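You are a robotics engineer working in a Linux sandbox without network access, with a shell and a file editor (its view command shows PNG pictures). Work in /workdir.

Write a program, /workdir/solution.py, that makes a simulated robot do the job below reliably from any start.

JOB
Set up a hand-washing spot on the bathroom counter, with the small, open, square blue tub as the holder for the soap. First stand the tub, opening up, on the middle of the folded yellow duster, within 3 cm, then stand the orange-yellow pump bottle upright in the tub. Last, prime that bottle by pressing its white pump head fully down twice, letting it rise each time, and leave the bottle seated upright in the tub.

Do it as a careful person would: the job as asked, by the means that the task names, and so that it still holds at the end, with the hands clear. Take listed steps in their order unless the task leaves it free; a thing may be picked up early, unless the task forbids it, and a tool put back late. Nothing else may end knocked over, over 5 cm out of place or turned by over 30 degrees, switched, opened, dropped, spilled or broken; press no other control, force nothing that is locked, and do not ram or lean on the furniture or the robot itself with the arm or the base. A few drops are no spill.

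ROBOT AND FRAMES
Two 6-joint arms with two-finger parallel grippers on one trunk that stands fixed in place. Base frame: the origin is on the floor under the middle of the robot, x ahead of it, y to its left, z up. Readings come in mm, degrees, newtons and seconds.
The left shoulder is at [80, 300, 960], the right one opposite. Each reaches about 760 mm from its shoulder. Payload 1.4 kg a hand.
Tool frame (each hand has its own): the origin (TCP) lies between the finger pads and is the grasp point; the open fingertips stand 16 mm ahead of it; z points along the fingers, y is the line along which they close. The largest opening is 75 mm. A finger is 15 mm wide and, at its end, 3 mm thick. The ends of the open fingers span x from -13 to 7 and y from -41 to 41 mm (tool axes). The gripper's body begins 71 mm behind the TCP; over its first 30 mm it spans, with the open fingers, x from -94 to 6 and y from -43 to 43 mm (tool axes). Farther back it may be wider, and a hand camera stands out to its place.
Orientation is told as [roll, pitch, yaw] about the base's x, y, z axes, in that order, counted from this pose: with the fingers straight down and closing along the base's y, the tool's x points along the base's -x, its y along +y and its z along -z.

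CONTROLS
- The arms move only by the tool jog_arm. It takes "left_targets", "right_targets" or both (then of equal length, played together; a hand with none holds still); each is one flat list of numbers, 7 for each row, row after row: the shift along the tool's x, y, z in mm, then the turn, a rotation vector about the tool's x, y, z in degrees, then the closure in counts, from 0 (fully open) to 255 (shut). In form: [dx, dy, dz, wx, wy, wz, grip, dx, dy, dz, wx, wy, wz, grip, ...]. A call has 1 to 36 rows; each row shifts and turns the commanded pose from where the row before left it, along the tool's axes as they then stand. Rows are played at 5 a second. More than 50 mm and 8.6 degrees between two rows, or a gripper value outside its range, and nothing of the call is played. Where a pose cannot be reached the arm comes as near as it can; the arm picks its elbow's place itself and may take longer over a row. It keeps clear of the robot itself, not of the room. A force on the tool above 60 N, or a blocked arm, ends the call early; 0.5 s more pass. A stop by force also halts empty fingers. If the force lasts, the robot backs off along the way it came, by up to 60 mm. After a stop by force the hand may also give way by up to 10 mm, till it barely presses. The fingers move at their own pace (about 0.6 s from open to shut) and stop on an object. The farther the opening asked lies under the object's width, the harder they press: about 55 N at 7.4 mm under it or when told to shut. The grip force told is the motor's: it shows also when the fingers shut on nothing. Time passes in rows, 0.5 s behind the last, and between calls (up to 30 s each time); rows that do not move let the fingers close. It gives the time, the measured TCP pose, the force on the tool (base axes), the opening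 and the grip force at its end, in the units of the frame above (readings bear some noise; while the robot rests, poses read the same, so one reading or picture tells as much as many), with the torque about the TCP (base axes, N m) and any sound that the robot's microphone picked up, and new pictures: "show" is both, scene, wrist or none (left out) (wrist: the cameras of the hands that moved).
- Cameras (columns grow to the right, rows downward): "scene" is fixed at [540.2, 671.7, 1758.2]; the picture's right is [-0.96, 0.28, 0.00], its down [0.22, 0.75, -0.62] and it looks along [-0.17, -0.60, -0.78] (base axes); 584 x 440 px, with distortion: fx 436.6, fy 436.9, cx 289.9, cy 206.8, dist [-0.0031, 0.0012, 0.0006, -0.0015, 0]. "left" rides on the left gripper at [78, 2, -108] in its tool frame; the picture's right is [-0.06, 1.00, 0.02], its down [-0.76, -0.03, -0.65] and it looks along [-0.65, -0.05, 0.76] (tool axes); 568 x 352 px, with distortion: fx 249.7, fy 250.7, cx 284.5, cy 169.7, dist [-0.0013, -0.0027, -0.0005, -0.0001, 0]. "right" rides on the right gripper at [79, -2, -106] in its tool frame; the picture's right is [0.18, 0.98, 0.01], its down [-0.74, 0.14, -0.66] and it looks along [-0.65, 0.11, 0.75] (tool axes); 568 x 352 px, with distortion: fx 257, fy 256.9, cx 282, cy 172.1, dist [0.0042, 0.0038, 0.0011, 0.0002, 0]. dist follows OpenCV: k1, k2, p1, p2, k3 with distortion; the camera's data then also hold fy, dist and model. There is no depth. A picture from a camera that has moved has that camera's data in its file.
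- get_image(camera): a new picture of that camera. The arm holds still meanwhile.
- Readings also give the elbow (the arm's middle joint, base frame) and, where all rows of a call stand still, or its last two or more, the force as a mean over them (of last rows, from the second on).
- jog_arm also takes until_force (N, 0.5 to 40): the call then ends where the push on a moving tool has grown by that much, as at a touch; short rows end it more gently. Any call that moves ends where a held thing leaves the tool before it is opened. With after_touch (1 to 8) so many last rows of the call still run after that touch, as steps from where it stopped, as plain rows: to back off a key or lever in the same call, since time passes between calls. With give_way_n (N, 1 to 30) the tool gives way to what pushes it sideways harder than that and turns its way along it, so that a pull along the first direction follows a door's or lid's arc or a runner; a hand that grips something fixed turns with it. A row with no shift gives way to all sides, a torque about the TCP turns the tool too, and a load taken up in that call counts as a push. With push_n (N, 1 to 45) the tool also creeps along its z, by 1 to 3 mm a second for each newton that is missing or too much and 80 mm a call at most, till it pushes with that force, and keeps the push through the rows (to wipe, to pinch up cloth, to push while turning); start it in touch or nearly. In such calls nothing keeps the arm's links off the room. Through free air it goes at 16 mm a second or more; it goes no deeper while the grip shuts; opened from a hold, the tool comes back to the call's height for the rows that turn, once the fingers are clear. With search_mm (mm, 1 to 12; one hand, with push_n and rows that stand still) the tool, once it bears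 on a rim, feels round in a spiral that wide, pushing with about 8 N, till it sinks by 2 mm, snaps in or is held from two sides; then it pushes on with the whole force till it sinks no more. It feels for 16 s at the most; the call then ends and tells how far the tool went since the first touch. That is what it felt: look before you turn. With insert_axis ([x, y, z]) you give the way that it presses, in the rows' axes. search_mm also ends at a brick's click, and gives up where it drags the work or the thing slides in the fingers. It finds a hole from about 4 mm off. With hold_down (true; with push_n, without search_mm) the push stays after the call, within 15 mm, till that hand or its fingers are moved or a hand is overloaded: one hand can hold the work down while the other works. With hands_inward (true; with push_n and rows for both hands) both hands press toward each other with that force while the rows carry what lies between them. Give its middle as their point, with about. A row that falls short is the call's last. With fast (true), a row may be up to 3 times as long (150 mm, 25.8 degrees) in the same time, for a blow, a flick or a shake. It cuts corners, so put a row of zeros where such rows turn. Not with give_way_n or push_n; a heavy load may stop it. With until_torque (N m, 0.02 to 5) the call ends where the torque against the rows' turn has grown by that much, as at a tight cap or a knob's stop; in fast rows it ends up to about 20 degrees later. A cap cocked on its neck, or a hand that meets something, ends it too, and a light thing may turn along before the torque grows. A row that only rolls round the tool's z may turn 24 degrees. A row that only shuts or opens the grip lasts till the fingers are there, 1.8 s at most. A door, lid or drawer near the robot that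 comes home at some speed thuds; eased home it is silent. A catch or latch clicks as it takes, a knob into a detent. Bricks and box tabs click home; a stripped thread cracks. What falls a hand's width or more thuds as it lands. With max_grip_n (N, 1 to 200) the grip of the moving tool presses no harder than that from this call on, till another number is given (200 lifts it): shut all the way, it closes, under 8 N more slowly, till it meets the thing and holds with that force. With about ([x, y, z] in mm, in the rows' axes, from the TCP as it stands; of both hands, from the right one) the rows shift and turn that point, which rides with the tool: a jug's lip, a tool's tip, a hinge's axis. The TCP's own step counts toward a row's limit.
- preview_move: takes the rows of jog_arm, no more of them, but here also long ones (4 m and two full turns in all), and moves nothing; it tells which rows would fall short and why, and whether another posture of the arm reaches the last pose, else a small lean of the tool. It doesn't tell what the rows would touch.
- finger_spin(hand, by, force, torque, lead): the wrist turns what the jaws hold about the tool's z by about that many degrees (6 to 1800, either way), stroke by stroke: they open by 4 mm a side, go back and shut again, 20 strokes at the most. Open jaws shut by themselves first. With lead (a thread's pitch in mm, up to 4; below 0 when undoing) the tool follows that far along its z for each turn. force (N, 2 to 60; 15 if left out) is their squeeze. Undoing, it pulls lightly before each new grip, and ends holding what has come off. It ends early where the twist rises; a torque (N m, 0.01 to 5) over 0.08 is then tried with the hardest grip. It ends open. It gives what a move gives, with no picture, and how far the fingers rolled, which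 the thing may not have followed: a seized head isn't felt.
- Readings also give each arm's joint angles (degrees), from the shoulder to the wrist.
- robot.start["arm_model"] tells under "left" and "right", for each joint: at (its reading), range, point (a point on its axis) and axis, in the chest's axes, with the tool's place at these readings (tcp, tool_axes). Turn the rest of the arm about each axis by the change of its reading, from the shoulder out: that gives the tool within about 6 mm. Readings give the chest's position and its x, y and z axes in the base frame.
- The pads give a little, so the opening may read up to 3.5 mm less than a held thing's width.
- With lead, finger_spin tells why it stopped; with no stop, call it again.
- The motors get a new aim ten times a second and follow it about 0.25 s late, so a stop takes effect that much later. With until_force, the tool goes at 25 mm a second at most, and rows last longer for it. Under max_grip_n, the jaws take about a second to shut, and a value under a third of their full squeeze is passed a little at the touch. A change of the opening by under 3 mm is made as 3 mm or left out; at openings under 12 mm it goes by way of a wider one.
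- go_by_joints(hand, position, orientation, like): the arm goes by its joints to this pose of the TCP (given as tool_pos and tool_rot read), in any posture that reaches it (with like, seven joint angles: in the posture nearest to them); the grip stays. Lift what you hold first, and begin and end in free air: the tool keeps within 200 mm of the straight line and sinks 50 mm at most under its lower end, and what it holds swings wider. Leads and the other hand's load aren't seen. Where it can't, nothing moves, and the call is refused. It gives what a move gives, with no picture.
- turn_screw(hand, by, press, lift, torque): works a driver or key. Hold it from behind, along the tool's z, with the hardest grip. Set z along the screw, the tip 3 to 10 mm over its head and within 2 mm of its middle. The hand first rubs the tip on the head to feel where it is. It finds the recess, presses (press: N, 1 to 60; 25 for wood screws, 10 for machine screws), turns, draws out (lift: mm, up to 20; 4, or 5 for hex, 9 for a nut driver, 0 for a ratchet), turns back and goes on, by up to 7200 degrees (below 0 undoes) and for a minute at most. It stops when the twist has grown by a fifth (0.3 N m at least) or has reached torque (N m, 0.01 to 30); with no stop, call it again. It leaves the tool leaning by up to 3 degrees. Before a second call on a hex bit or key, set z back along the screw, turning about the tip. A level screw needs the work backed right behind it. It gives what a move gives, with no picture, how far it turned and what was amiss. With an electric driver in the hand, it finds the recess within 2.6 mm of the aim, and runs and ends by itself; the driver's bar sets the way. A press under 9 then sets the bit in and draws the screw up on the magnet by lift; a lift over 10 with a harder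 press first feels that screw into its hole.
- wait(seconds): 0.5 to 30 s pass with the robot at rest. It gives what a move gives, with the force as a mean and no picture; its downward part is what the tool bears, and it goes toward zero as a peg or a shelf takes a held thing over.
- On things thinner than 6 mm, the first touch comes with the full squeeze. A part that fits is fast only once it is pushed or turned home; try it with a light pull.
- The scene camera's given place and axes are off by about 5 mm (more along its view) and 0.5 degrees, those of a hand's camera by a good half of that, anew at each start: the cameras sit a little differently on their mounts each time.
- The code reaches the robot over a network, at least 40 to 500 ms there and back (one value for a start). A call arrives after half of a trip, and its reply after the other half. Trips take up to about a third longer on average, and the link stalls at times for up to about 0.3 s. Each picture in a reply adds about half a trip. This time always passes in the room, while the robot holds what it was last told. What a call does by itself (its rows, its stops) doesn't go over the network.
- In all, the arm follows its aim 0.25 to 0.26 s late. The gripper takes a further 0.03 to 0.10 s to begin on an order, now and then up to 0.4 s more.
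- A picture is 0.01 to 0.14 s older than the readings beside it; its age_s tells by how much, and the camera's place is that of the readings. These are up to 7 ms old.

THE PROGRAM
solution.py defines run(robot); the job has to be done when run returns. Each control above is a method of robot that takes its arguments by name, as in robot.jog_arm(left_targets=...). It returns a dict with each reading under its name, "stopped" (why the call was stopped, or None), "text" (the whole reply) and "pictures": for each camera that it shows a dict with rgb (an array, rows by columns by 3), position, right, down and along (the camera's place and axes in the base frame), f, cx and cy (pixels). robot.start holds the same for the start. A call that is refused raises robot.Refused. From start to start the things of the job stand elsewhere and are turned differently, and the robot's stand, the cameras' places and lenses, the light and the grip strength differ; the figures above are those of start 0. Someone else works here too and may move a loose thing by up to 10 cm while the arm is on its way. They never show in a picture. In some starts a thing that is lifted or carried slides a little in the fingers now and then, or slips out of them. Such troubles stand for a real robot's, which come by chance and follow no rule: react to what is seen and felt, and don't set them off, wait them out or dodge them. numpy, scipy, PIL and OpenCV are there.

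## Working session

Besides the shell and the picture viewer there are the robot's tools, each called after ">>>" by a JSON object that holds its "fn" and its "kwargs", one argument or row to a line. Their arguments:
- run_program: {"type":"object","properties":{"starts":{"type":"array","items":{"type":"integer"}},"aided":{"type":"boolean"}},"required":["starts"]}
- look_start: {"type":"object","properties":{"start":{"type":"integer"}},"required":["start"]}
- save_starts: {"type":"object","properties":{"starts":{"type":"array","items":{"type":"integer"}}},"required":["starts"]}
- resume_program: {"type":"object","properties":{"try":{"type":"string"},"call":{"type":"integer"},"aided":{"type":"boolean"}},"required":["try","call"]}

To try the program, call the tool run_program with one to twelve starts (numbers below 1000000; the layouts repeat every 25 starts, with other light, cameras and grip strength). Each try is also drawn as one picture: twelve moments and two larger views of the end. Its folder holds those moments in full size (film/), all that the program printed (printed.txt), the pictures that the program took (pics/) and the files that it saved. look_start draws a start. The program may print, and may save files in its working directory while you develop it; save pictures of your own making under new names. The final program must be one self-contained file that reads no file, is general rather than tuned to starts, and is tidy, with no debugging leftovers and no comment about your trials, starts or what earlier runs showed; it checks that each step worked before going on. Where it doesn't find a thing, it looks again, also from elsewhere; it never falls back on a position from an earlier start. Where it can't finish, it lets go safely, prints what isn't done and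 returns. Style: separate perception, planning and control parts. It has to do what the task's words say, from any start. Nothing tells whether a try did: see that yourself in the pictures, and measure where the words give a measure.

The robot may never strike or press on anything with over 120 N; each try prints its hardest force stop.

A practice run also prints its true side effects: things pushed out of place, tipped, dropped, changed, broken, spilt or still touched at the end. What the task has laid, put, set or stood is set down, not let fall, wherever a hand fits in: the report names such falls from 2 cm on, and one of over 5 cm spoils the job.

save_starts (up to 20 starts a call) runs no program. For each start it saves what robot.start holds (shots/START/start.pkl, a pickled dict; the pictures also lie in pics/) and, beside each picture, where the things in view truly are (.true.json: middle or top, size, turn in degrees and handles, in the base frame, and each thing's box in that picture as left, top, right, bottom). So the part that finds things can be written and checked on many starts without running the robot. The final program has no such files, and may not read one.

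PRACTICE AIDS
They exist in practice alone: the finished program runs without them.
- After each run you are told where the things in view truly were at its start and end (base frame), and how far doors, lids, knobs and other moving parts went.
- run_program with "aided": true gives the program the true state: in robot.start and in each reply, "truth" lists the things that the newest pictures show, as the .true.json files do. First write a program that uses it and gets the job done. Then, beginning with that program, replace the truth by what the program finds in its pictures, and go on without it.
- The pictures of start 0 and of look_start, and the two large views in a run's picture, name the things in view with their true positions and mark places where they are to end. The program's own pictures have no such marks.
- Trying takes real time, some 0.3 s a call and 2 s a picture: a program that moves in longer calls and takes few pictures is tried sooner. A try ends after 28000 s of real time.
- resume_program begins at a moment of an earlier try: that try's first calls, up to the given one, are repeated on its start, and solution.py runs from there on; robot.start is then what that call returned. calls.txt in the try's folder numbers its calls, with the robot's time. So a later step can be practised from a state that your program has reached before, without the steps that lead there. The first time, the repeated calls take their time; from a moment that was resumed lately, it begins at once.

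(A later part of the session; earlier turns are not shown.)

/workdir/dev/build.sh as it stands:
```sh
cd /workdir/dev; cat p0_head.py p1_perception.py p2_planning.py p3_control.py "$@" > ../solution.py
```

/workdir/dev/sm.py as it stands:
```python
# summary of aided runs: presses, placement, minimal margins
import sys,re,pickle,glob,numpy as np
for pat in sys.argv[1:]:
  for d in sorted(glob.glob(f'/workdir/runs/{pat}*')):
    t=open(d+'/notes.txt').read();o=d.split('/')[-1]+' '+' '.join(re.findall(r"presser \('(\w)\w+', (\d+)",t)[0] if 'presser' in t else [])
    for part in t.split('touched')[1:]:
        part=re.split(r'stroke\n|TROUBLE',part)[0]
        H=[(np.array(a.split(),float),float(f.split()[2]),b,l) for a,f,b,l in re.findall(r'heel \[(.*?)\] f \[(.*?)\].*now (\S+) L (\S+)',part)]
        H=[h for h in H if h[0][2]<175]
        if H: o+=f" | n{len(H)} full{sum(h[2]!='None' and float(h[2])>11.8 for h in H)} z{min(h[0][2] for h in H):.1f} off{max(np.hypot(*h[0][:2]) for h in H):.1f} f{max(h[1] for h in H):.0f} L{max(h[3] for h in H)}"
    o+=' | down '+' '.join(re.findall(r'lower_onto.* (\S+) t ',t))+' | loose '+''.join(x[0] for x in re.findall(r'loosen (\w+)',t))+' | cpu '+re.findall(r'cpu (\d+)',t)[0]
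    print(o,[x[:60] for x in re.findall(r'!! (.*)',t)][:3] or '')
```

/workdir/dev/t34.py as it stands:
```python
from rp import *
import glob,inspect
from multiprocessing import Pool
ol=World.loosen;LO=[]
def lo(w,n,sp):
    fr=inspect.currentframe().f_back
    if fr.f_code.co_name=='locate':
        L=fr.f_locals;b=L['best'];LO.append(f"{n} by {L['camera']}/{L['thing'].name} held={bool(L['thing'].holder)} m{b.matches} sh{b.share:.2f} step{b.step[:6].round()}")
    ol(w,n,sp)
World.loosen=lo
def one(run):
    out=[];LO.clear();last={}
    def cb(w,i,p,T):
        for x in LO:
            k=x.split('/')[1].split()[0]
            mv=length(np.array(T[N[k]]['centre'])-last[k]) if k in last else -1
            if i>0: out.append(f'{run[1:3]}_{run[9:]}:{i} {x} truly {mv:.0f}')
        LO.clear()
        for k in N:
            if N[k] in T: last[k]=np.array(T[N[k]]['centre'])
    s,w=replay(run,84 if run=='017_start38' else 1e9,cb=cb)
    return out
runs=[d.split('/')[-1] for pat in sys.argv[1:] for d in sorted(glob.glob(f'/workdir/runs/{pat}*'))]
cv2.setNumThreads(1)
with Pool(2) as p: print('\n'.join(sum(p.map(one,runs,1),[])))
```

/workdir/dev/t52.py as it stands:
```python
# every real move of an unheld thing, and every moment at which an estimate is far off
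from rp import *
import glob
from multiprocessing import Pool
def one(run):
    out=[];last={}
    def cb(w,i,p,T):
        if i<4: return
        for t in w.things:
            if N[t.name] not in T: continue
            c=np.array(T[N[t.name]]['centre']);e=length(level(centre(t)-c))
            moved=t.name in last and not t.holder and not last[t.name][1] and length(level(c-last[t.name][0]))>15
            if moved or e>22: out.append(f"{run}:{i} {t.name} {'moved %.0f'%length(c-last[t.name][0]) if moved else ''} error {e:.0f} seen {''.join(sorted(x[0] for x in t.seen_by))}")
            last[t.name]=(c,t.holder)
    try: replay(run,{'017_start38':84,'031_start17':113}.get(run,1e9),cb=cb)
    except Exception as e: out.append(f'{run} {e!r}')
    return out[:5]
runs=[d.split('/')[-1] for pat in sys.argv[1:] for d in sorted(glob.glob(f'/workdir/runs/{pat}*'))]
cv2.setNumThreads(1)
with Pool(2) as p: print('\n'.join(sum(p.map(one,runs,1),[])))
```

>>> {"fn": "run_program", "kwargs": {
  "starts": [48,41,43,46,49,65,66,67,68,70,72,98],
  "aided": true
}}

```text
start 48: the program ran to its end; ended at 140 s after 137 calls; force stops 0; side effects: none; picture: runs/035_start48/film.png
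truly, at the start (base frame, mm): detergent cup middle [492.0, -76.0, 907.0], turned -77.0 degrees; folded duster middle [567.0, 236.0, 889.0]; hand wash pump bottle middle [547.0, 30.0, 947.0], turned -57.0 degrees; washer cup top [492.0, -76.0, 883.0], turned -77.0 degrees; hand wash pump bottle pump middle [542.0, 28.0, 1043.0], slid to -0.0 (shut 0.0, open 12.0); spectacles middle [715.0, 190.0, 900.0], turned -96.0 degrees; dental retainer middle [741.0, 349.0, 884.0], turned -38.0 degrees; rinsing cup middle [648.0, -206.0, 917.0], turned -19.0 degrees; tablet middle [624.0, -73.0, 885.0], turned -162.0 degrees; tablet middle [640.0, -91.0, 885.0], turned 54.0 degrees; toothbrush middle [741.0, 499.0, 888.0], turned -98.0 degrees; pill dish middle [640.0, -77.0, 885.0], turned -54.0 degrees; ultrasonic cleaner start button middle [766.0, 139.0, 926.0], slid to -0.0 (shut 0.0, open 3.0); silver bangle middle [713.0, 44.0, 883.0], turned -6.0 degrees; tablet middle [650.0, -69.0, 885.0], turned -54.0 degrees; toothbrush middle [775.0, 505.0, 888.0], turned -94.0 degrees
truly, at the end (base frame, mm): detergent cup middle [550.0, 237.0, 919.0], turned -6.0 degrees; folded duster middle [566.0, 236.0, 888.0]; hand wash pump bottle middle [550.0, 237.0, 964.0], turned -34.0 degrees; washer cup top [550.0, 237.0, 896.0], turned -6.0 degrees; hand wash pump bottle pump middle [548.0, 233.0, 1059.0], slid to -0.0 (shut 0.0, open 12.0)
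truly, parts that move: hand wash pump bottle pump slides from 0 (shut) to 12 (open) mm: -0 at the start, -0 to 12 on the way, -0 at the end; ultrasonic cleaner start button slides from 0 (shut) to 3 (open) mm: -0 at the start, -0 to -0 on the way, -0 at the end; counter top right drawer slides from 0 (shut) to 391 (open) mm: 0 at the start, 0 to 0 on the way, 0 at the end; facial steamer switch slides from 0 (shut) to 12 (open) mm: 0 at the start, 0 to 0 on the way, 0 at the end; counter right door turns from 0 (shut) to 105 (open) degrees: 0 at the start, 0 to 0 on the way, 0 at the end; ultrasonic cleaner lid turns from 0 (shut) to 98 (open) degrees: -0 at the start, -0 to -0 on the way, -0 at the end; ultraviolet steriliser start button slides from 0 (shut) to 3 (open) mm: -0 at the start, -0 to -0 on the way, -0 at the end
Done. x1

start 41: the program ran to its end; ended at 177 s after 152 calls; force stops 0; side effects: none; picture: runs/035_start41/film.png
truly, at the start (base frame, mm): detergent cup middle [461.0, -185.0, 902.0], turned -155.0 degrees; folded duster middle [500.0, 221.0, 883.0]; hand wash pump bottle middle [540.0, -29.0, 942.0], turned 69.0 degrees; washer cup top [461.0, -185.0, 878.0], turned -155.0 degrees; hand wash pump bottle pump middle [545.0, -31.0, 1038.0], slid to -0.0 (shut 0.0, open 12.0); spectacles middle [688.0, 203.0, 895.0], turned -113.0 degrees; rinsing cup middle [653.0, -113.0, 912.0], turned -64.0 degrees; dental retainer middle [738.0, 356.0, 879.0], turned -6.0 degrees; counter top right drawer middle [587.0, -579.0, 705.0], slid to 0.0 (shut 0.0, open 391.0)
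truly, at the end (base frame, mm): detergent cup middle [503.0, 222.0, 914.0], turned -100.0 degrees; folded duster middle [500.0, 221.0, 882.0]; hand wash pump bottle middle [500.0, 220.0, 958.0], turned 93.0 degrees; washer cup top [503.0, 222.0, 890.0], turned -100.0 degrees; hand wash pump bottle pump middle [505.0, 221.0, 1054.0], slid to -0.0 (shut 0.0, open 12.0)
truly, parts that move: hand wash pump bottle pump slides from 0 (shut) to 12 (open) mm: -0 at the start, -0 to 12 on the way, -0 at the end; counter top right drawer slides from 0 (shut) to 391 (open) mm: 0 at the start, 0 to 0 on the way, 0 at the end; facial steamer switch slides from 0 (shut) to 12 (open) mm: 0 at the start, 0 to 0 on the way, 0 at the end; hair dryer switch slides from 0 (shut) to 18 (open) mm: 0 at the start, 0 to 0 on the way, 0 at the end; ultrasonic cleaner start button slides from 0 (shut) to 3 (open) mm: -0 at the start, -0 to -0 on the way, -0 at the end; ultrasonic cleaner lid turns from 0 (shut) to 98 (open) degrees: -0 at the start, -0 to -0 on the way, -0 at the end; ultraviolet steriliser start button slides from 0 (shut) to 3 (open) mm: -0 at the start, -0 to -0 on the way, -0 at the end
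Done. x1

start 43: the program ran to its end; ended at 247 s after 189 calls; force stops 0; side effects: none; picture: runs/035_start43/film.png
truly, at the start (base frame, mm): detergent cup middle [486.0, -220.0, 916.0], turned -113.0 degrees; folded duster middle [501.0, 263.0, 898.0]; hand wash pump bottle middle [526.0, -14.0, 957.0], turned -165.0 degrees; hand wash pump bottle pump middle [524.0, -9.0, 1052.0], slid to -0.0 (shut 0.0, open 12.0); spectacles middle [661.0, 265.0, 909.0], turned -93.0 degrees; rinsing cup middle [619.0, -128.0, 926.0], turned -27.0 degrees; dental retainer middle [678.0, 410.0, 893.0], turned -3.0 degrees; counter top right drawer middle [577.0, -532.0, 720.0], slid to 0.0 (shut 0.0, open 391.0); silver bangle middle [669.0, 119.0, 893.0], turned -3.0 degrees; ultrasonic cleaner start button middle [716.0, 217.0, 936.0], slid to -0.0 (shut 0.0, open 3.0); counter left door middle [430.0, 255.0, 476.0], turned to 0.0 degrees (shut 0.0, open 105.0); tablet middle [616.0, 5.0, 894.0], turned -129.0 degrees; tablet middle [635.0, 22.0, 894.0], turned -21.0 degrees; pill dish middle [631.0, 10.0, 894.0], turned -21.0 degrees; hair dryer middle [727.0, -313.0, 926.0], turned -93.0 degrees
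truly, at the end (base frame, mm): detergent cup middle [507.0, 263.0, 928.0], turned -3.0 degrees; folded duster middle [501.0, 263.0, 897.0]; hand wash pump bottle middle [506.0, 266.0, 973.0], turned -136.0 degrees; washer cup top [507.0, 263.0, 905.0], turned -3.0 degrees; hand wash pump bottle pump middle [502.0, 270.0, 1068.0], slid to -0.0 (shut 0.0, open 12.0); spectacles middle [661.0, 265.0, 909.0], turned -93.0 degrees
truly, parts that move: hand wash pump bottle pump slides from 0 (shut) to 12 (open) mm: -0 at the start, -0 to 12 on the way, -0 at the end; counter top right drawer slides from 0 (shut) to 391 (open) mm: 0 at the start, 0 to 0 on the way, 0 at the end; ultrasonic cleaner start button slides from 0 (shut) to 3 (open) mm: -0 at the start, -0 to -0 on the way, -0 at the end; counter left door turns from 0 (shut) to 105 (open) degrees: 0 at the start, 0 to 0 on the way, 0 at the end; hair dryer switch slides from 0 (shut) to 18 (open) mm: 0 at the start, 0 to 0 on the way, 0 at the end; facial steamer switch slides from 0 (shut) to 12 (open) mm: 0 at the start, 0 to 0 on the way, 0 at the end; straightener jaw turns from 0 (shut) to 10 (open) degrees: -0 at the start, -0 to -0 on the way, -0 at the end; ultrasonic cleaner lid turns from 0 (shut) to 98 (open) degrees: -0 at the start, -0 to -0 on the way, -0 at the end
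the tub is not where it was x1 / Done. x1

start 46: the program ran to its end; ended at 179 s after 185 calls; force stops 0; side effects: none; picture: runs/035_start46/film.png
truly, at the start (base frame, mm): detergent cup middle [493.0, -234.0, 902.0], turned 152.0 degrees; folded duster middle [487.0, 263.0, 884.0]; hand wash pump bottle middle [493.0, 24.0, 942.0], turned -136.0 degrees; washer cup top [493.0, -234.0, 878.0], turned 152.0 degrees; hand wash pump bottle pump middle [490.0, 28.0, 1038.0], slid to -0.0 (shut 0.0, open 12.0); spectacles middle [638.0, 275.0, 895.0], turned -90.0 degrees; dental retainer middle [648.0, 421.0, 879.0], turned 0.0 degrees; silver bangle middle [636.0, 128.0, 878.0], turned 3.0 degrees; rinsing cup middle [599.0, -61.0, 912.0], turned 42.0 degrees; ultrasonic cleaner start button middle [695.0, 230.0, 921.0], slid to -0.0 (shut 0.0, open 3.0); counter top right drawer middle [591.0, -525.0, 705.0], slid to 0.0 (shut 0.0, open 391.0); tablet middle [624.0, 41.0, 880.0], turned 21.0 degrees; pill dish middle [629.0, 29.0, 880.0], turned 21.0 degrees; tablet middle [621.0, 15.0, 880.0], turned -87.0 degrees; toothbrush middle [630.0, 585.0, 882.0], turned -92.0 degrees; tablet middle [643.0, 25.0, 880.0], turned 129.0 degrees
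truly, at the end (base frame, mm): detergent cup middle [491.0, 262.0, 914.0], turned -93.0 degrees; folded duster middle [487.0, 263.0, 882.0]; hand wash pump bottle middle [490.0, 260.0, 958.0], turned -109.0 degrees; washer cup top [491.0, 262.0, 890.0], turned -93.0 degrees; hand wash pump bottle pump middle [485.0, 261.0, 1054.0], slid to -0.0 (shut 0.0, open 12.0); spectacles middle [638.0, 275.0, 895.0], turned -90.0 degrees; dental retainer middle [648.0, 421.0, 879.0], turned 0.0 degrees; toothbrush middle [630.0, 585.0, 882.0], turned -92.0 degrees
truly, parts that move: hand wash pump bottle pump slides from 0 (shut) to 12 (open) mm: -0 at the start, -0 to 12 on the way, -0 at the end; ultrasonic cleaner start button slides from 0 (shut) to 3 (open) mm: -0 at the start, -0 to -0 on the way, -0 at the end; counter top right drawer slides from 0 (shut) to 391 (open) mm: 0 at the start, 0 to 0 on the way, 0 at the end; facial steamer switch slides from 0 (shut) to 12 (open) mm: 0 at the start, 0 to 0 on the way, 0 at the end; straightener jaw turns from 0 (shut) to 10 (open) degrees: -0 at the start, -0 to -0 on the way, -0 at the end; hair dryer switch slides from 0 (shut) to 18 (open) mm: 0 at the start, 0 to 0 on the way, 0 at the end; ultrasonic cleaner lid turns from 0 (shut) to 98 (open) degrees: -0 at the start, -0 to -0 on the way, -0 at the end; ultraviolet steriliser start button slides from 0 (shut) to 3 (open) mm: -0 at the start, -0 to -0 on the way, -0 at the end
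Done. x1

start 49: the program ran to its end; ended at 199 s after 150 calls; force stops 0; side effects: none; picture: runs/035_start49/film.png
truly, at the start (base frame, mm): detergent cup middle [480.0, -178.0, 904.0], turned -42.0 degrees; folded duster middle [458.0, 259.0, 886.0]; hand wash pump bottle middle [526.0, 32.0, 944.0], turned 50.0 degrees; washer cup top [480.0, -178.0, 880.0], turned -42.0 degrees; hand wash pump bottle pump middle [531.0, 28.0, 1040.0], slid to -0.0 (shut 0.0, open 12.0); spectacles middle [626.0, 252.0, 897.0], turned -86.0 degrees; dental retainer middle [623.0, 381.0, 881.0], turned -25.0 degrees; rinsing cup middle [644.0, -127.0, 914.0], turned -36.0 degrees; silver bangle middle [656.0, 104.0, 880.0], turned 6.0 degrees; ultrasonic cleaner start button middle [700.0, 219.0, 923.0], slid to -0.0 (shut 0.0, open 3.0); toothbrush middle [613.0, 569.0, 884.0], turned -88.0 degrees; ultraviolet steriliser start button middle [700.0, 489.0, 908.0], slid to -0.0 (shut 0.0, open 3.0); tablet middle [641.0, -10.0, 882.0], turned -106.0 degrees; counter left door middle [412.0, 225.0, 464.0], turned to 0.0 degrees (shut 0.0, open 105.0); toothbrush middle [645.0, 581.0, 884.0], turned -84.0 degrees
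truly, at the end (base frame, mm): detergent cup middle [461.0, 258.0, 916.0], turned -4.0 degrees; folded duster middle [458.0, 259.0, 884.0]; hand wash pump bottle middle [461.0, 257.0, 960.0], turned 73.0 degrees; washer cup top [461.0, 258.0, 892.0], turned -4.0 degrees; hand wash pump bottle pump middle [466.0, 255.0, 1056.0], slid to -0.0 (shut 0.0, open 12.0); dental retainer middle [623.0, 381.0, 881.0], turned -25.0 degrees; spectacles middle [626.0, 252.0, 897.0], turned -86.0 degrees; toothbrush middle [613.0, 569.0, 884.0], turned -88.0 degrees
truly, parts that move: hand wash pump bottle pump slides from 0 (shut) to 12 (open) mm: -0 at the start, -0 to 12 on the way, -0 at the end; ultrasonic cleaner start button slides from 0 (shut) to 3 (open) mm: -0 at the start, -0 to -0 on the way, -0 at the end; ultraviolet steriliser start button slides from 0 (shut) to 3 (open) mm: -0 at the start, -0 to -0 on the way, -0 at the end; counter left door turns from 0 (shut) to 105 (open) degrees: 0 at the start, 0 to 0 on the way, 0 at the end; facial steamer switch slides from 0 (shut) to 12 (open) mm: 0 at the start, 0 to 0 on the way, 0 at the end; counter top right drawer slides from 0 (shut) to 391 (open) mm: 0 at the start, 0 to 0 on the way, 0 at the end; hair dryer switch slides from 0 (shut) to 18 (open) mm: 0 at the start, 0 to 0 on the way, 0 at the end; ultrasonic cleaner lid turns from 0 (shut) to 98 (open) degrees: -0 at the start, -0 to -0 on the way, -0 at the end
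the tub is not where it was x1 / Done. x1

start 65: the program ran to its end; ended at 180 s after 200 calls; force stops 0; side effects: none; picture: runs/035_start65/film.png
truly, at the start (base frame, mm): detergent cup middle [506.0, -275.0, 915.0], turned 156.0 degrees; folded duster middle [510.0, 299.0, 897.0]; hand wash pump bottle middle [610.0, 24.0, 955.0], turned -7.0 degrees; washer cup top [506.0, -275.0, 891.0], turned 156.0 degrees; hand wash pump bottle pump middle [609.0, 19.0, 1051.0], slid to -0.0 (shut 0.0, open 12.0); spectacles middle [669.0, 260.0, 908.0], turned -85.0 degrees; rinsing cup middle [640.0, -107.0, 925.0], turned 29.0 degrees; dental retainer middle [687.0, 410.0, 892.0], turned 2.0 degrees; silver bangle middle [694.0, 98.0, 891.0], turned 42.0 degrees; counter left door middle [452.0, 236.0, 475.0], turned to 0.0 degrees (shut 0.0, open 105.0); ultrasonic cleaner start button middle [740.0, 221.0, 934.0], slid to -0.0 (shut 0.0, open 3.0)
truly, at the end (base frame, mm): detergent cup middle [514.0, 301.0, 927.0], turned -90.0 degrees; folded duster middle [510.0, 299.0, 896.0]; hand wash pump bottle middle [514.0, 296.0, 972.0], turned 20.0 degrees; washer cup top [514.0, 301.0, 904.0], turned -90.0 degrees; hand wash pump bottle pump middle [515.0, 290.0, 1067.0], slid to -0.0 (shut 0.0, open 12.0); spectacles middle [669.0, 260.0, 908.0], turned -85.0 degrees
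truly, parts that move: hand wash pump bottle pump slides from 0 (shut) to 12 (open) mm: -0 at the start, -0 to 12 on the way, -0 at the end; counter left door turns from 0 (shut) to 105 (open) degrees: 0 at the start, 0 to 0 on the way, 0 at the end; ultrasonic cleaner start button slides from 0 (shut) to 3 (open) mm: -0 at the start, -0 to -0 on the way, -0 at the end; hair dryer switch slides from 0 (shut) to 18 (open) mm: 0 at the start, 0 to 0 on the way, 0 at the end; counter top right drawer slides from 0 (shut) to 391 (open) mm: 0 at the start, 0 to 0 on the way, 0 at the end; facial steamer switch slides from 0 (shut) to 12 (open) mm: 0 at the start, 0 to 0 on the way, 0 at the end; straightener jaw turns from 0 (shut) to 10 (open) degrees: -0 at the start, -0 to -0 on the way, -0 at the end; ultrasonic cleaner lid turns from 0 (shut) to 98 (open) degrees: -0 at the start, -0 to -0 on the way, -0 at the end
Done. x1

start 66: the program ran to its end; ended at 151 s after 167 calls; force stops 0; side effects: none; picture: runs/035_start66/film.png
truly, at the start (base frame, mm): detergent cup middle [461.0, -185.0, 902.0], turned -155.0 degrees; folded duster middle [500.0, 221.0, 883.0]; hand wash pump bottle middle [540.0, -29.0, 942.0], turned 69.0 degrees; washer cup top [461.0, -185.0, 878.0], turned -155.0 degrees; hand wash pump bottle pump middle [545.0, -31.0, 1038.0], slid to -0.0 (shut 0.0, open 12.0); spectacles middle [688.0, 203.0, 895.0], turned -113.0 degrees; rinsing cup middle [653.0, -113.0, 912.0], turned -64.0 degrees; dental retainer middle [738.0, 356.0, 879.0], turned -6.0 degrees; counter top right drawer middle [587.0, -579.0, 705.0], slid to 0.0 (shut 0.0, open 391.0)
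truly, at the end (base frame, mm): detergent cup middle [499.0, 220.0, 914.0], turned -100.0 degrees; folded duster middle [500.0, 221.0, 882.0]; hand wash pump bottle middle [503.0, 222.0, 958.0], turned 92.0 degrees; washer cup top [499.0, 220.0, 890.0], turned -100.0 degrees; hand wash pump bottle pump middle [508.0, 223.0, 1054.0], slid to -0.0 (shut 0.0, open 12.0)
truly, parts that move: hand wash pump bottle pump slides from 0 (shut) to 12 (open) mm: -0 at the start, -0 to 12 on the way, -0 at the end; counter top right drawer slides from 0 (shut) to 391 (open) mm: 0 at the start, 0 to 0 on the way, 0 at the end; facial steamer switch slides from 0 (shut) to 12 (open) mm: 0 at the start, 0 to 0 on the way, 0 at the end; ultrasonic cleaner start button slides from 0 (shut) to 3 (open) mm: -0 at the start, -0 to -0 on the way, -0 at the end; ultrasonic cleaner lid turns from 0 (shut) to 98 (open) degrees: -0 at the start, -0 to -0 on the way, -0 at the end; ultraviolet steriliser start button slides from 0 (shut) to 3 (open) mm: -0 at the start, -0 to -0 on the way, -0 at the end
Done. x1

start 67: the program ran to its end; ended at 222 s after 187 calls; force stops 0; side effects: none; picture: runs/035_start67/film.png
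truly, at the start (base frame, mm): detergent cup middle [552.0, -58.0, 910.0], turned -87.0 degrees; folded duster middle [504.0, 223.0, 892.0]; hand wash pump bottle middle [582.0, 34.0, 951.0], turned 100.0 degrees; washer cup top [552.0, -58.0, 887.0], turned -87.0 degrees; hand wash pump bottle pump middle [588.0, 35.0, 1046.0], slid to -0.0 (shut 0.0, open 12.0); spectacles middle [683.0, 278.0, 903.0], turned -88.0 degrees; counter top right drawer middle [668.0, -523.0, 714.0], slid to 0.0 (shut 0.0, open 391.0); dental retainer middle [687.0, 424.0, 887.0], turned 2.0 degrees; silver bangle middle [681.0, 141.0, 887.0], turned 0.0 degrees; rinsing cup middle [753.0, -81.0, 920.0], turned -47.0 degrees; tablet middle [672.0, 23.0, 888.0], turned -135.0 degrees; hair dryer middle [798.0, -291.0, 920.0], turned -88.0 degrees; tablet middle [694.0, 13.0, 888.0], turned 81.0 degrees; pill dish middle [687.0, 26.0, 888.0], turned -27.0 degrees; ultrasonic cleaner start button middle [742.0, 236.0, 930.0], slid to -0.0 (shut 0.0, open 3.0); counter left door middle [454.0, 249.0, 470.0], turned to 0.0 degrees (shut 0.0, open 105.0)
truly, at the end (base frame, mm): detergent cup middle [501.0, 225.0, 922.0], turned -7.0 degrees; folded duster middle [504.0, 223.0, 891.0]; hand wash pump bottle middle [502.0, 225.0, 967.0], turned 107.0 degrees; washer cup top [501.0, 225.0, 899.0], turned -7.0 degrees; hand wash pump bottle pump middle [507.0, 227.0, 1062.0], slid to -0.0 (shut 0.0, open 12.0)
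truly, parts that move: hand wash pump bottle pump slides from 0 (shut) to 12 (open) mm: -0 at the start, -0 to 12 on the way, -0 at the end; counter top right drawer slides from 0 (shut) to 391 (open) mm: 0 at the start, 0 to 0 on the way, 0 at the end; ultrasonic cleaner start button slides from 0 (shut) to 3 (open) mm: -0 at the start, -0 to -0 on the way, -0 at the end; counter left door turns from 0 (shut) to 105 (open) degrees: 0 at the start, 0 to 0 on the way, 0 at the end; facial steamer switch slides from 0 (shut) to 12 (open) mm: 0 at the start, 0 to 0 on the way, 0 at the end; hair dryer switch slides from 0 (shut) to 18 (open) mm: 0 at the start, 0 to 0 on the way, 0 at the end; ultrasonic cleaner lid turns from 0 (shut) to 98 (open) degrees: -0 at the start, -0 to -0 on the way, -0 at the end
Done. x1

start 68: the program ran to its end; ended at 199 s after 203 calls; force stops 0; side effects: none; picture: runs/035_start68/film.png
truly, at the start (base frame, mm): detergent cup middle [486.0, -220.0, 916.0], turned -113.0 degrees; folded duster middle [501.0, 263.0, 898.0]; hand wash pump bottle middle [526.0, -14.0, 957.0], turned -165.0 degrees; hand wash pump bottle pump middle [524.0, -9.0, 1052.0], slid to -0.0 (shut 0.0, open 12.0); spectacles middle [661.0, 265.0, 909.0], turned -93.0 degrees; rinsing cup middle [619.0, -128.0, 926.0], turned -27.0 degrees; dental retainer middle [678.0, 410.0, 893.0], turned -3.0 degrees; counter top right drawer middle [577.0, -532.0, 720.0], slid to 0.0 (shut 0.0, open 391.0); silver bangle middle [669.0, 119.0, 893.0], turned -3.0 degrees; ultrasonic cleaner start button middle [716.0, 217.0, 936.0], slid to -0.0 (shut 0.0, open 3.0); tablet middle [616.0, 5.0, 894.0], turned -129.0 degrees; counter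 left door middle [430.0, 255.0, 476.0], turned to 0.0 degrees (shut 0.0, open 105.0); tablet middle [635.0, 22.0, 894.0], turned -21.0 degrees; pill dish middle [631.0, 10.0, 894.0], turned -21.0 degrees; tablet middle [639.0, -2.0, 894.0], turned 87.0 degrees; hair dryer middle [727.0, -313.0, 926.0], turned -93.0 degrees
truly, at the end (base frame, mm): detergent cup middle [503.0, 266.0, 928.0], turned -4.0 degrees; folded duster middle [501.0, 263.0, 897.0]; hand wash pump bottle middle [505.0, 268.0, 973.0], turned -140.0 degrees; washer cup top [503.0, 266.0, 905.0], turned -4.0 degrees; hand wash pump bottle pump middle [502.0, 272.0, 1068.0], slid to -0.0 (shut 0.0, open 12.0); spectacles middle [661.0, 265.0, 909.0], turned -93.0 degrees; dental retainer middle [678.0, 410.0, 893.0], turned -3.0 degrees
truly, parts that move: hand wash pump bottle pump slides from 0 (shut) to 12 (open) mm: -0 at the start, -0 to 12 on the way, -0 at the end; counter top right drawer slides from 0 (shut) to 391 (open) mm: 0 at the start, 0 to 0 on the way, 0 at the end; ultrasonic cleaner start button slides from 0 (shut) to 3 (open) mm: -0 at the start, -0 to -0 on the way, -0 at the end; counter left door turns from 0 (shut) to 105 (open) degrees: 0 at the start, 0 to 0 on the way, 0 at the end; hair dryer switch slides from 0 (shut) to 18 (open) mm: 0 at the start, 0 to 0 on the way, 0 at the end; facial steamer switch slides from 0 (shut) to 12 (open) mm: 0 at the start, 0 to 0 on the way, 0 at the end; straightener jaw turns from 0 (shut) to 10 (open) degrees: -0 at the start, -0 to -0 on the way, -0 at the end; ultrasonic cleaner lid turns from 0 (shut) to 98 (open) degrees: -0 at the start, -0 to -0 on the way, -0 at the end
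Done. x1

start 70: the program ran to its end; ended at 159 s after 161 calls; force stops 0; side effects: none; picture: runs/035_start70/film.png
truly, at the start (base frame, mm): detergent cup middle [498.0, -38.0, 908.0], turned 154.0 degrees; folded duster middle [507.0, 261.0, 890.0]; hand wash pump bottle middle [537.0, 89.0, 949.0], turned 145.0 degrees; washer cup top [498.0, -38.0, 885.0], turned 154.0 degrees; hand wash pump bottle pump middle [540.0, 93.0, 1044.0], slid to -0.0 (shut 0.0, open 12.0); spectacles middle [661.0, 348.0, 901.0], turned -84.0 degrees; counter top right drawer middle [693.0, -453.0, 712.0], slid to 0.0 (shut 0.0, open 391.0); dental retainer middle [657.0, 493.0, 885.0], turned 6.0 degrees; silver bangle middle [692.0, 197.0, 885.0], turned 2.0 degrees; tablet middle [661.0, 118.0, 887.0], turned -2.0 degrees; pill dish middle [660.0, 105.0, 886.0], turned -2.0 degrees; ultrasonic cleaner start button middle [722.0, 309.0, 928.0], slid to -0.0 (shut 0.0, open 3.0); rinsing cup middle [672.0, 15.0, 918.0], turned 29.0 degrees; counter left door middle [434.0, 305.0, 468.0], turned to 0.0 degrees (shut 0.0, open 105.0)
truly, at the end (base frame, mm): detergent cup middle [513.0, 266.0, 920.0], turned 176.0 degrees; folded duster middle [507.0, 261.0, 889.0]; hand wash pump bottle middle [511.0, 263.0, 965.0], turned 155.0 degrees; washer cup top [513.0, 266.0, 897.0], turned 176.0 degrees; hand wash pump bottle pump middle [512.0, 268.0, 1061.0], slid to -0.0 (shut 0.0, open 12.0); spectacles middle [661.0, 348.0, 901.0], turned -84.0 degrees; bath brush middle [388.0, -744.0, 1361.0], turned -174.0 degrees
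truly, parts that move: hand wash pump bottle pump slides from 0 (shut) to 12 (open) mm: -0 at the start, -0 to 12 on the way, -0 at the end; counter top right drawer slides from 0 (shut) to 391 (open) mm: 0 at the start, 0 to 0 on the way, 0 at the end; ultrasonic cleaner start button slides from 0 (shut) to 3 (open) mm: -0 at the start, -0 to -0 on the way, -0 at the end; counter left door turns from 0 (shut) to 105 (open) degrees: 0 at the start, 0 to 0 on the way, 0 at the end; facial steamer switch slides from 0 (shut) to 12 (open) mm: 0 at the start, 0 to 0 on the way, 0 at the end; ultrasonic cleaner lid turns from 0 (shut) to 98 (open) degrees: -0 at the start, -0 to -0 on the way, -0 at the end; ultraviolet steriliser start button slides from 0 (shut) to 3 (open) mm: -0 at the start, -0 to -0 on the way, -0 at the end
the tub is not where it was x1 / Done. x1

start 72: the program ran to its end; ended at 143 s after 150 calls; force stops 0; side effects: none; picture: runs/035_start72/film.png
truly, at the start (base frame, mm): detergent cup middle [420.0, -204.0, 901.0], turned 120.0 degrees; folded duster middle [519.0, 286.0, 884.0]; hand wash pump bottle middle [541.0, 68.0, 942.0], turned -64.0 degrees; washer cup top [420.0, -204.0, 878.0], turned 120.0 degrees; hand wash pump bottle pump middle [536.0, 65.0, 1037.0], slid to -0.0 (shut 0.0, open 12.0); counter top right drawer middle [632.0, -529.0, 705.0], slid to 0.0 (shut 0.0, open 391.0); spectacles middle [673.0, 271.0, 894.0], turned -90.0 degrees; dental retainer middle [678.0, 432.0, 878.0], turned -5.0 degrees; silver bangle middle [667.0, 127.0, 878.0], turned -45.0 degrees; rinsing cup middle [668.0, -102.0, 911.0], turned 52.0 degrees; straightener jaw middle [754.0, -609.0, 920.0], turned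 to -0.0 degrees (shut 0.0, open 10.0); ultrasonic cleaner start button middle [731.0, 226.0, 921.0], slid to -0.0 (shut 0.0, open 3.0); hair dryer cord middle [814.0, -426.0, 888.0]; hair dryer middle [769.0, -302.0, 911.0], turned -90.0 degrees; counter left door middle [443.0, 249.0, 461.0], turned to 0.0 degrees (shut 0.0, open 105.0)
truly, at the end (base frame, mm): detergent cup middle [520.0, 284.0, 913.0], turned 178.0 degrees; folded duster middle [519.0, 286.0, 882.0]; hand wash pump bottle middle [517.0, 282.0, 958.0], turned -40.0 degrees; washer cup top [520.0, 284.0, 890.0], turned 178.0 degrees; hand wash pump bottle pump middle [513.0, 278.0, 1054.0], slid to -0.0 (shut 0.0, open 12.0); spectacles middle [673.0, 271.0, 894.0], turned -90.0 degrees; dental retainer middle [678.0, 432.0, 878.0], turned -5.0 degrees
truly, parts that move: hand wash pump bottle pump slides from 0 (shut) to 12 (open) mm: -0 at the start, -0 to 12 on the way, -0 at the end; counter top right drawer slides from 0 (shut) to 391 (open) mm: 0 at the start, 0 to 0 on the way, 0 at the end; straightener jaw turns from 0 (shut) to 10 (open) degrees: -0 at the start, -0 to -0 on the way, -0 at the end; ultrasonic cleaner start button slides from 0 (shut) to 3 (open) mm: -0 at the start, -0 to -0 on the way, -0 at the end; counter left door turns from 0 (shut) to 105 (open) degrees: 0 at the start, 0 to 0 on the way, 0 at the end; facial steamer switch slides from 0 (shut) to 12 (open) mm: 0 at the start, 0 to 0 on the way, 0 at the end; ultrasonic cleaner lid turns from 0 (shut) to 98 (open) degrees: -0 at the start, -0 to -0 on the way, -0 at the end; ultraviolet steriliser start button slides from 0 (shut) to 3 (open) mm: -0 at the start, -0 to -0 on the way, -0 at the end
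Done. x1

start 98: the program ran to its end; ended at 176 s after 130 calls; force stops 0; side effects: none; picture: runs/035_start98/film.png
truly, at the start (base frame, mm): detergent cup middle [492.0, -76.0, 907.0], turned -77.0 degrees; folded duster middle [567.0, 236.0, 889.0]; hand wash pump bottle middle [547.0, 30.0, 947.0], turned -57.0 degrees; washer cup top [492.0, -76.0, 883.0], turned -77.0 degrees; hand wash pump bottle pump middle [542.0, 28.0, 1043.0], slid to -0.0 (shut 0.0, open 12.0); spectacles middle [715.0, 190.0, 900.0], turned -96.0 degrees; dental retainer middle [741.0, 349.0, 884.0], turned -38.0 degrees; rinsing cup middle [648.0, -206.0, 917.0], turned -19.0 degrees; tablet middle [624.0, -73.0, 885.0], turned -162.0 degrees; tablet middle [640.0, -91.0, 885.0], turned 54.0 degrees; pill dish middle [640.0, -77.0, 885.0], turned -54.0 degrees; toothbrush middle [741.0, 499.0, 888.0], turned -98.0 degrees; ultrasonic cleaner start button middle [766.0, 139.0, 926.0], slid to -0.0 (shut 0.0, open 3.0); silver bangle middle [713.0, 44.0, 883.0], turned -6.0 degrees; tablet middle [650.0, -69.0, 885.0], turned -54.0 degrees; ultraviolet steriliser start button middle [813.0, 405.0, 911.0], slid to -0.0 (shut 0.0, open 3.0)
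truly, at the end (base frame, mm): detergent cup middle [554.0, 238.0, 919.0], turned -7.0 degrees; folded duster middle [567.0, 236.0, 888.0]; hand wash pump bottle middle [556.0, 235.0, 964.0], turned -32.0 degrees; washer cup top [554.0, 238.0, 896.0], turned -7.0 degrees; hand wash pump bottle pump middle [554.0, 231.0, 1059.0], slid to -0.0 (shut 0.0, open 12.0)
truly, parts that move: hand wash pump bottle pump slides from 0 (shut) to 12 (open) mm: -0 at the start, -0 to 12 on the way, -0 at the end; ultrasonic cleaner start button slides from 0 (shut) to 3 (open) mm: -0 at the start, -0 to -0 on the way, -0 at the end; ultraviolet steriliser start button slides from 0 (shut) to 3 (open) mm: -0 at the start, -0 to -0 on the way, -0 at the end; counter top right drawer slides from 0 (shut) to 391 (open) mm: 0 at the start, 0 to 0 on the way, 0 at the end; facial steamer switch slides from 0 (shut) to 12 (open) mm: 0 at the start, 0 to 0 on the way, 0 at the end; ultrasonic cleaner lid turns from 0 (shut) to 98 (open) degrees: -0 at the start, -0 to -0 on the way, -0 at the end
Done. x1
```

```bash
cd /workdir/dev && sh build.sh && export OMP_NUM_THREADS=1 OPENBLAS_NUM_THREADS=1 && R=$(ls ../runs | tail -1 | cut -c1-3) && python sm.py $R; python t34.py $R; python t52.py $R; python t25.py $R
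```

```text
035_start41 l 30 | n9 full2 z158.6 off1.7 f37 L2 | n8 full1 z158.0 off3.8 f35 L1 | down 0.1 -2.0 | loose  | cpu 6 
035_start43 l 30 | n9 full2 z158.1 off1.8 f37 L2 | n8 full2 z158.0 off2.8 f37 L1 | down 3.3 0.4 -2.4 | loose t | cpu 10 
035_start46 l 30 | n9 full2 z157.2 off2.5 f35 L2 | n9 full2 z157.2 off5.1 f38 L1 | down -1.1 -2.4 -3.3 | loose t | cpu 8 
035_start48 l 39 | n7 full1 z159.0 off1.5 f34 L1 | n8 full2 z158.8 off1.5 f29 L1 | down 0.5 -2.6 | loose  | cpu 6 
035_start49 l 30 | n5 full3 z157.3 off1.7 f23 L1 | n5 full3 z157.3 off2.3 f22 L1 | down -0.5 -4.5 | loose t | cpu 8 
035_start65 l 30 | n10 full2 z157.7 off1.5 f40 L1 | n10 full2 z157.7 off3.0 f43 L1 | down -0.2 0.1 -5.0 | loose  | cpu 10 
035_start66 l 30 | n9 full2 z158.7 off3.3 f36 L1 | n9 full2 z158.6 off1.7 f34 L2 | down -0.2 -1.7 | loose  | cpu 6 
035_start67 l 30 | n9 full1 z157.5 off1.4 f42 L1 | n9 full2 z157.5 off3.8 f42 L1 | down 1.0 0.6 -3.8 | loose  | cpu 9 
035_start68 l 30 | n10 full2 z158.4 off1.7 f39 L1 | n10 full2 z158.8 off2.7 f39 L1 | down 5.2 1.1 -2.8 | loose  | cpu 9 
035_start70 l 30 | n9 full2 z157.6 off2.1 f35 L2 | n9 full2 z157.6 off1.5 f34 L1 | down 3.2 -0.9 | loose tr | cpu 8 
035_start72 l 30 | n10 full2 z158.0 off1.2 f40 L2 | n10 full2 z158.0 off2.3 f39 L1 | down 1.5 -3.8 | loose  | cpu 6 
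035_start98 l 39 | n4 full3 z159.1 off2.4 f17 L2 | n4 full3 z159.2 off0.7 f21 L1 | down -1.1 -2.9 | loose  | cpu 6 
35_43:47 tub by left/tub held=False m94 sh0.94 step[-37. -55.   4.  -1.  -0.  -1.] truly 66
35_46:54 tub by scene/tub held=False m54 sh0.64 step[ 6. -5. -0. -0.  0.  1.] truly 0
35_49:13 tub by right/tub held=False m60 sh0.90 step[ 19. 100.  -1.   1.  -1.  -1.] truly 95
35_70:8 tub by scene/tub held=False m74 sh0.74 step[ 64. -21.  -1.   0.   0.  -0.] truly 67
35_70:12 right by right/bottle held=False m67 sh1.00 step[-18.  18.  -6.   1.   2.   2.] truly 0
035_start43:47 tub moved 66 error 11 seen l
035_start49:13 tub moved 95 error 4 seen r
035_start70:8 tub moved 67 error 10 seen s
t-d        mean 1.47 5@35_68:203 4@35_67:74 4@35_67:187 3@35_49:150 3@35_48:137 3@35_66:167
heldt      mean 2.31 6@35_67:59 6@35_67:64 4@35_70:32 4@35_72:26 4@35_70:37 3@35_66:31
heldtlean  mean 0.46 1@35_48:29 1@35_65:65 1@35_67:59 1@35_46:66 1@35_67:64 1@35_49:43
b-t        mean 1.42 6@35_65:103 5@35_98:63 4@35_43:189 4@35_70:161 3@35_68:203 3@35_49:150
blean      mean 0.53 1@35_72:60 1@35_72:56 1@35_49:74 1@35_48:61 1@35_68:105 1@35_70:71
abs        mean 6.60 18@35_70:15 18@35_70:24 18@35_70:28 18@35_70:20 18@35_70:24 18@35_70:15
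unseen     mean 0.04 1@35_68:101 1@35_67:94 1@35_67:88 1@35_67:85 1@35_67:81 1@35_65:99
hand       mean 9.46 41@35_70:15 41@35_70:28 41@35_70:20 41@35_70:24 31@35_70:53 30@35_70:56
nseen      mean 2.16 3@35_98:84 3@35_98:80 3@35_98:80 3@35_98:63 3@35_98:5 3@35_98:43
{'r': 1, 't': 4}
```

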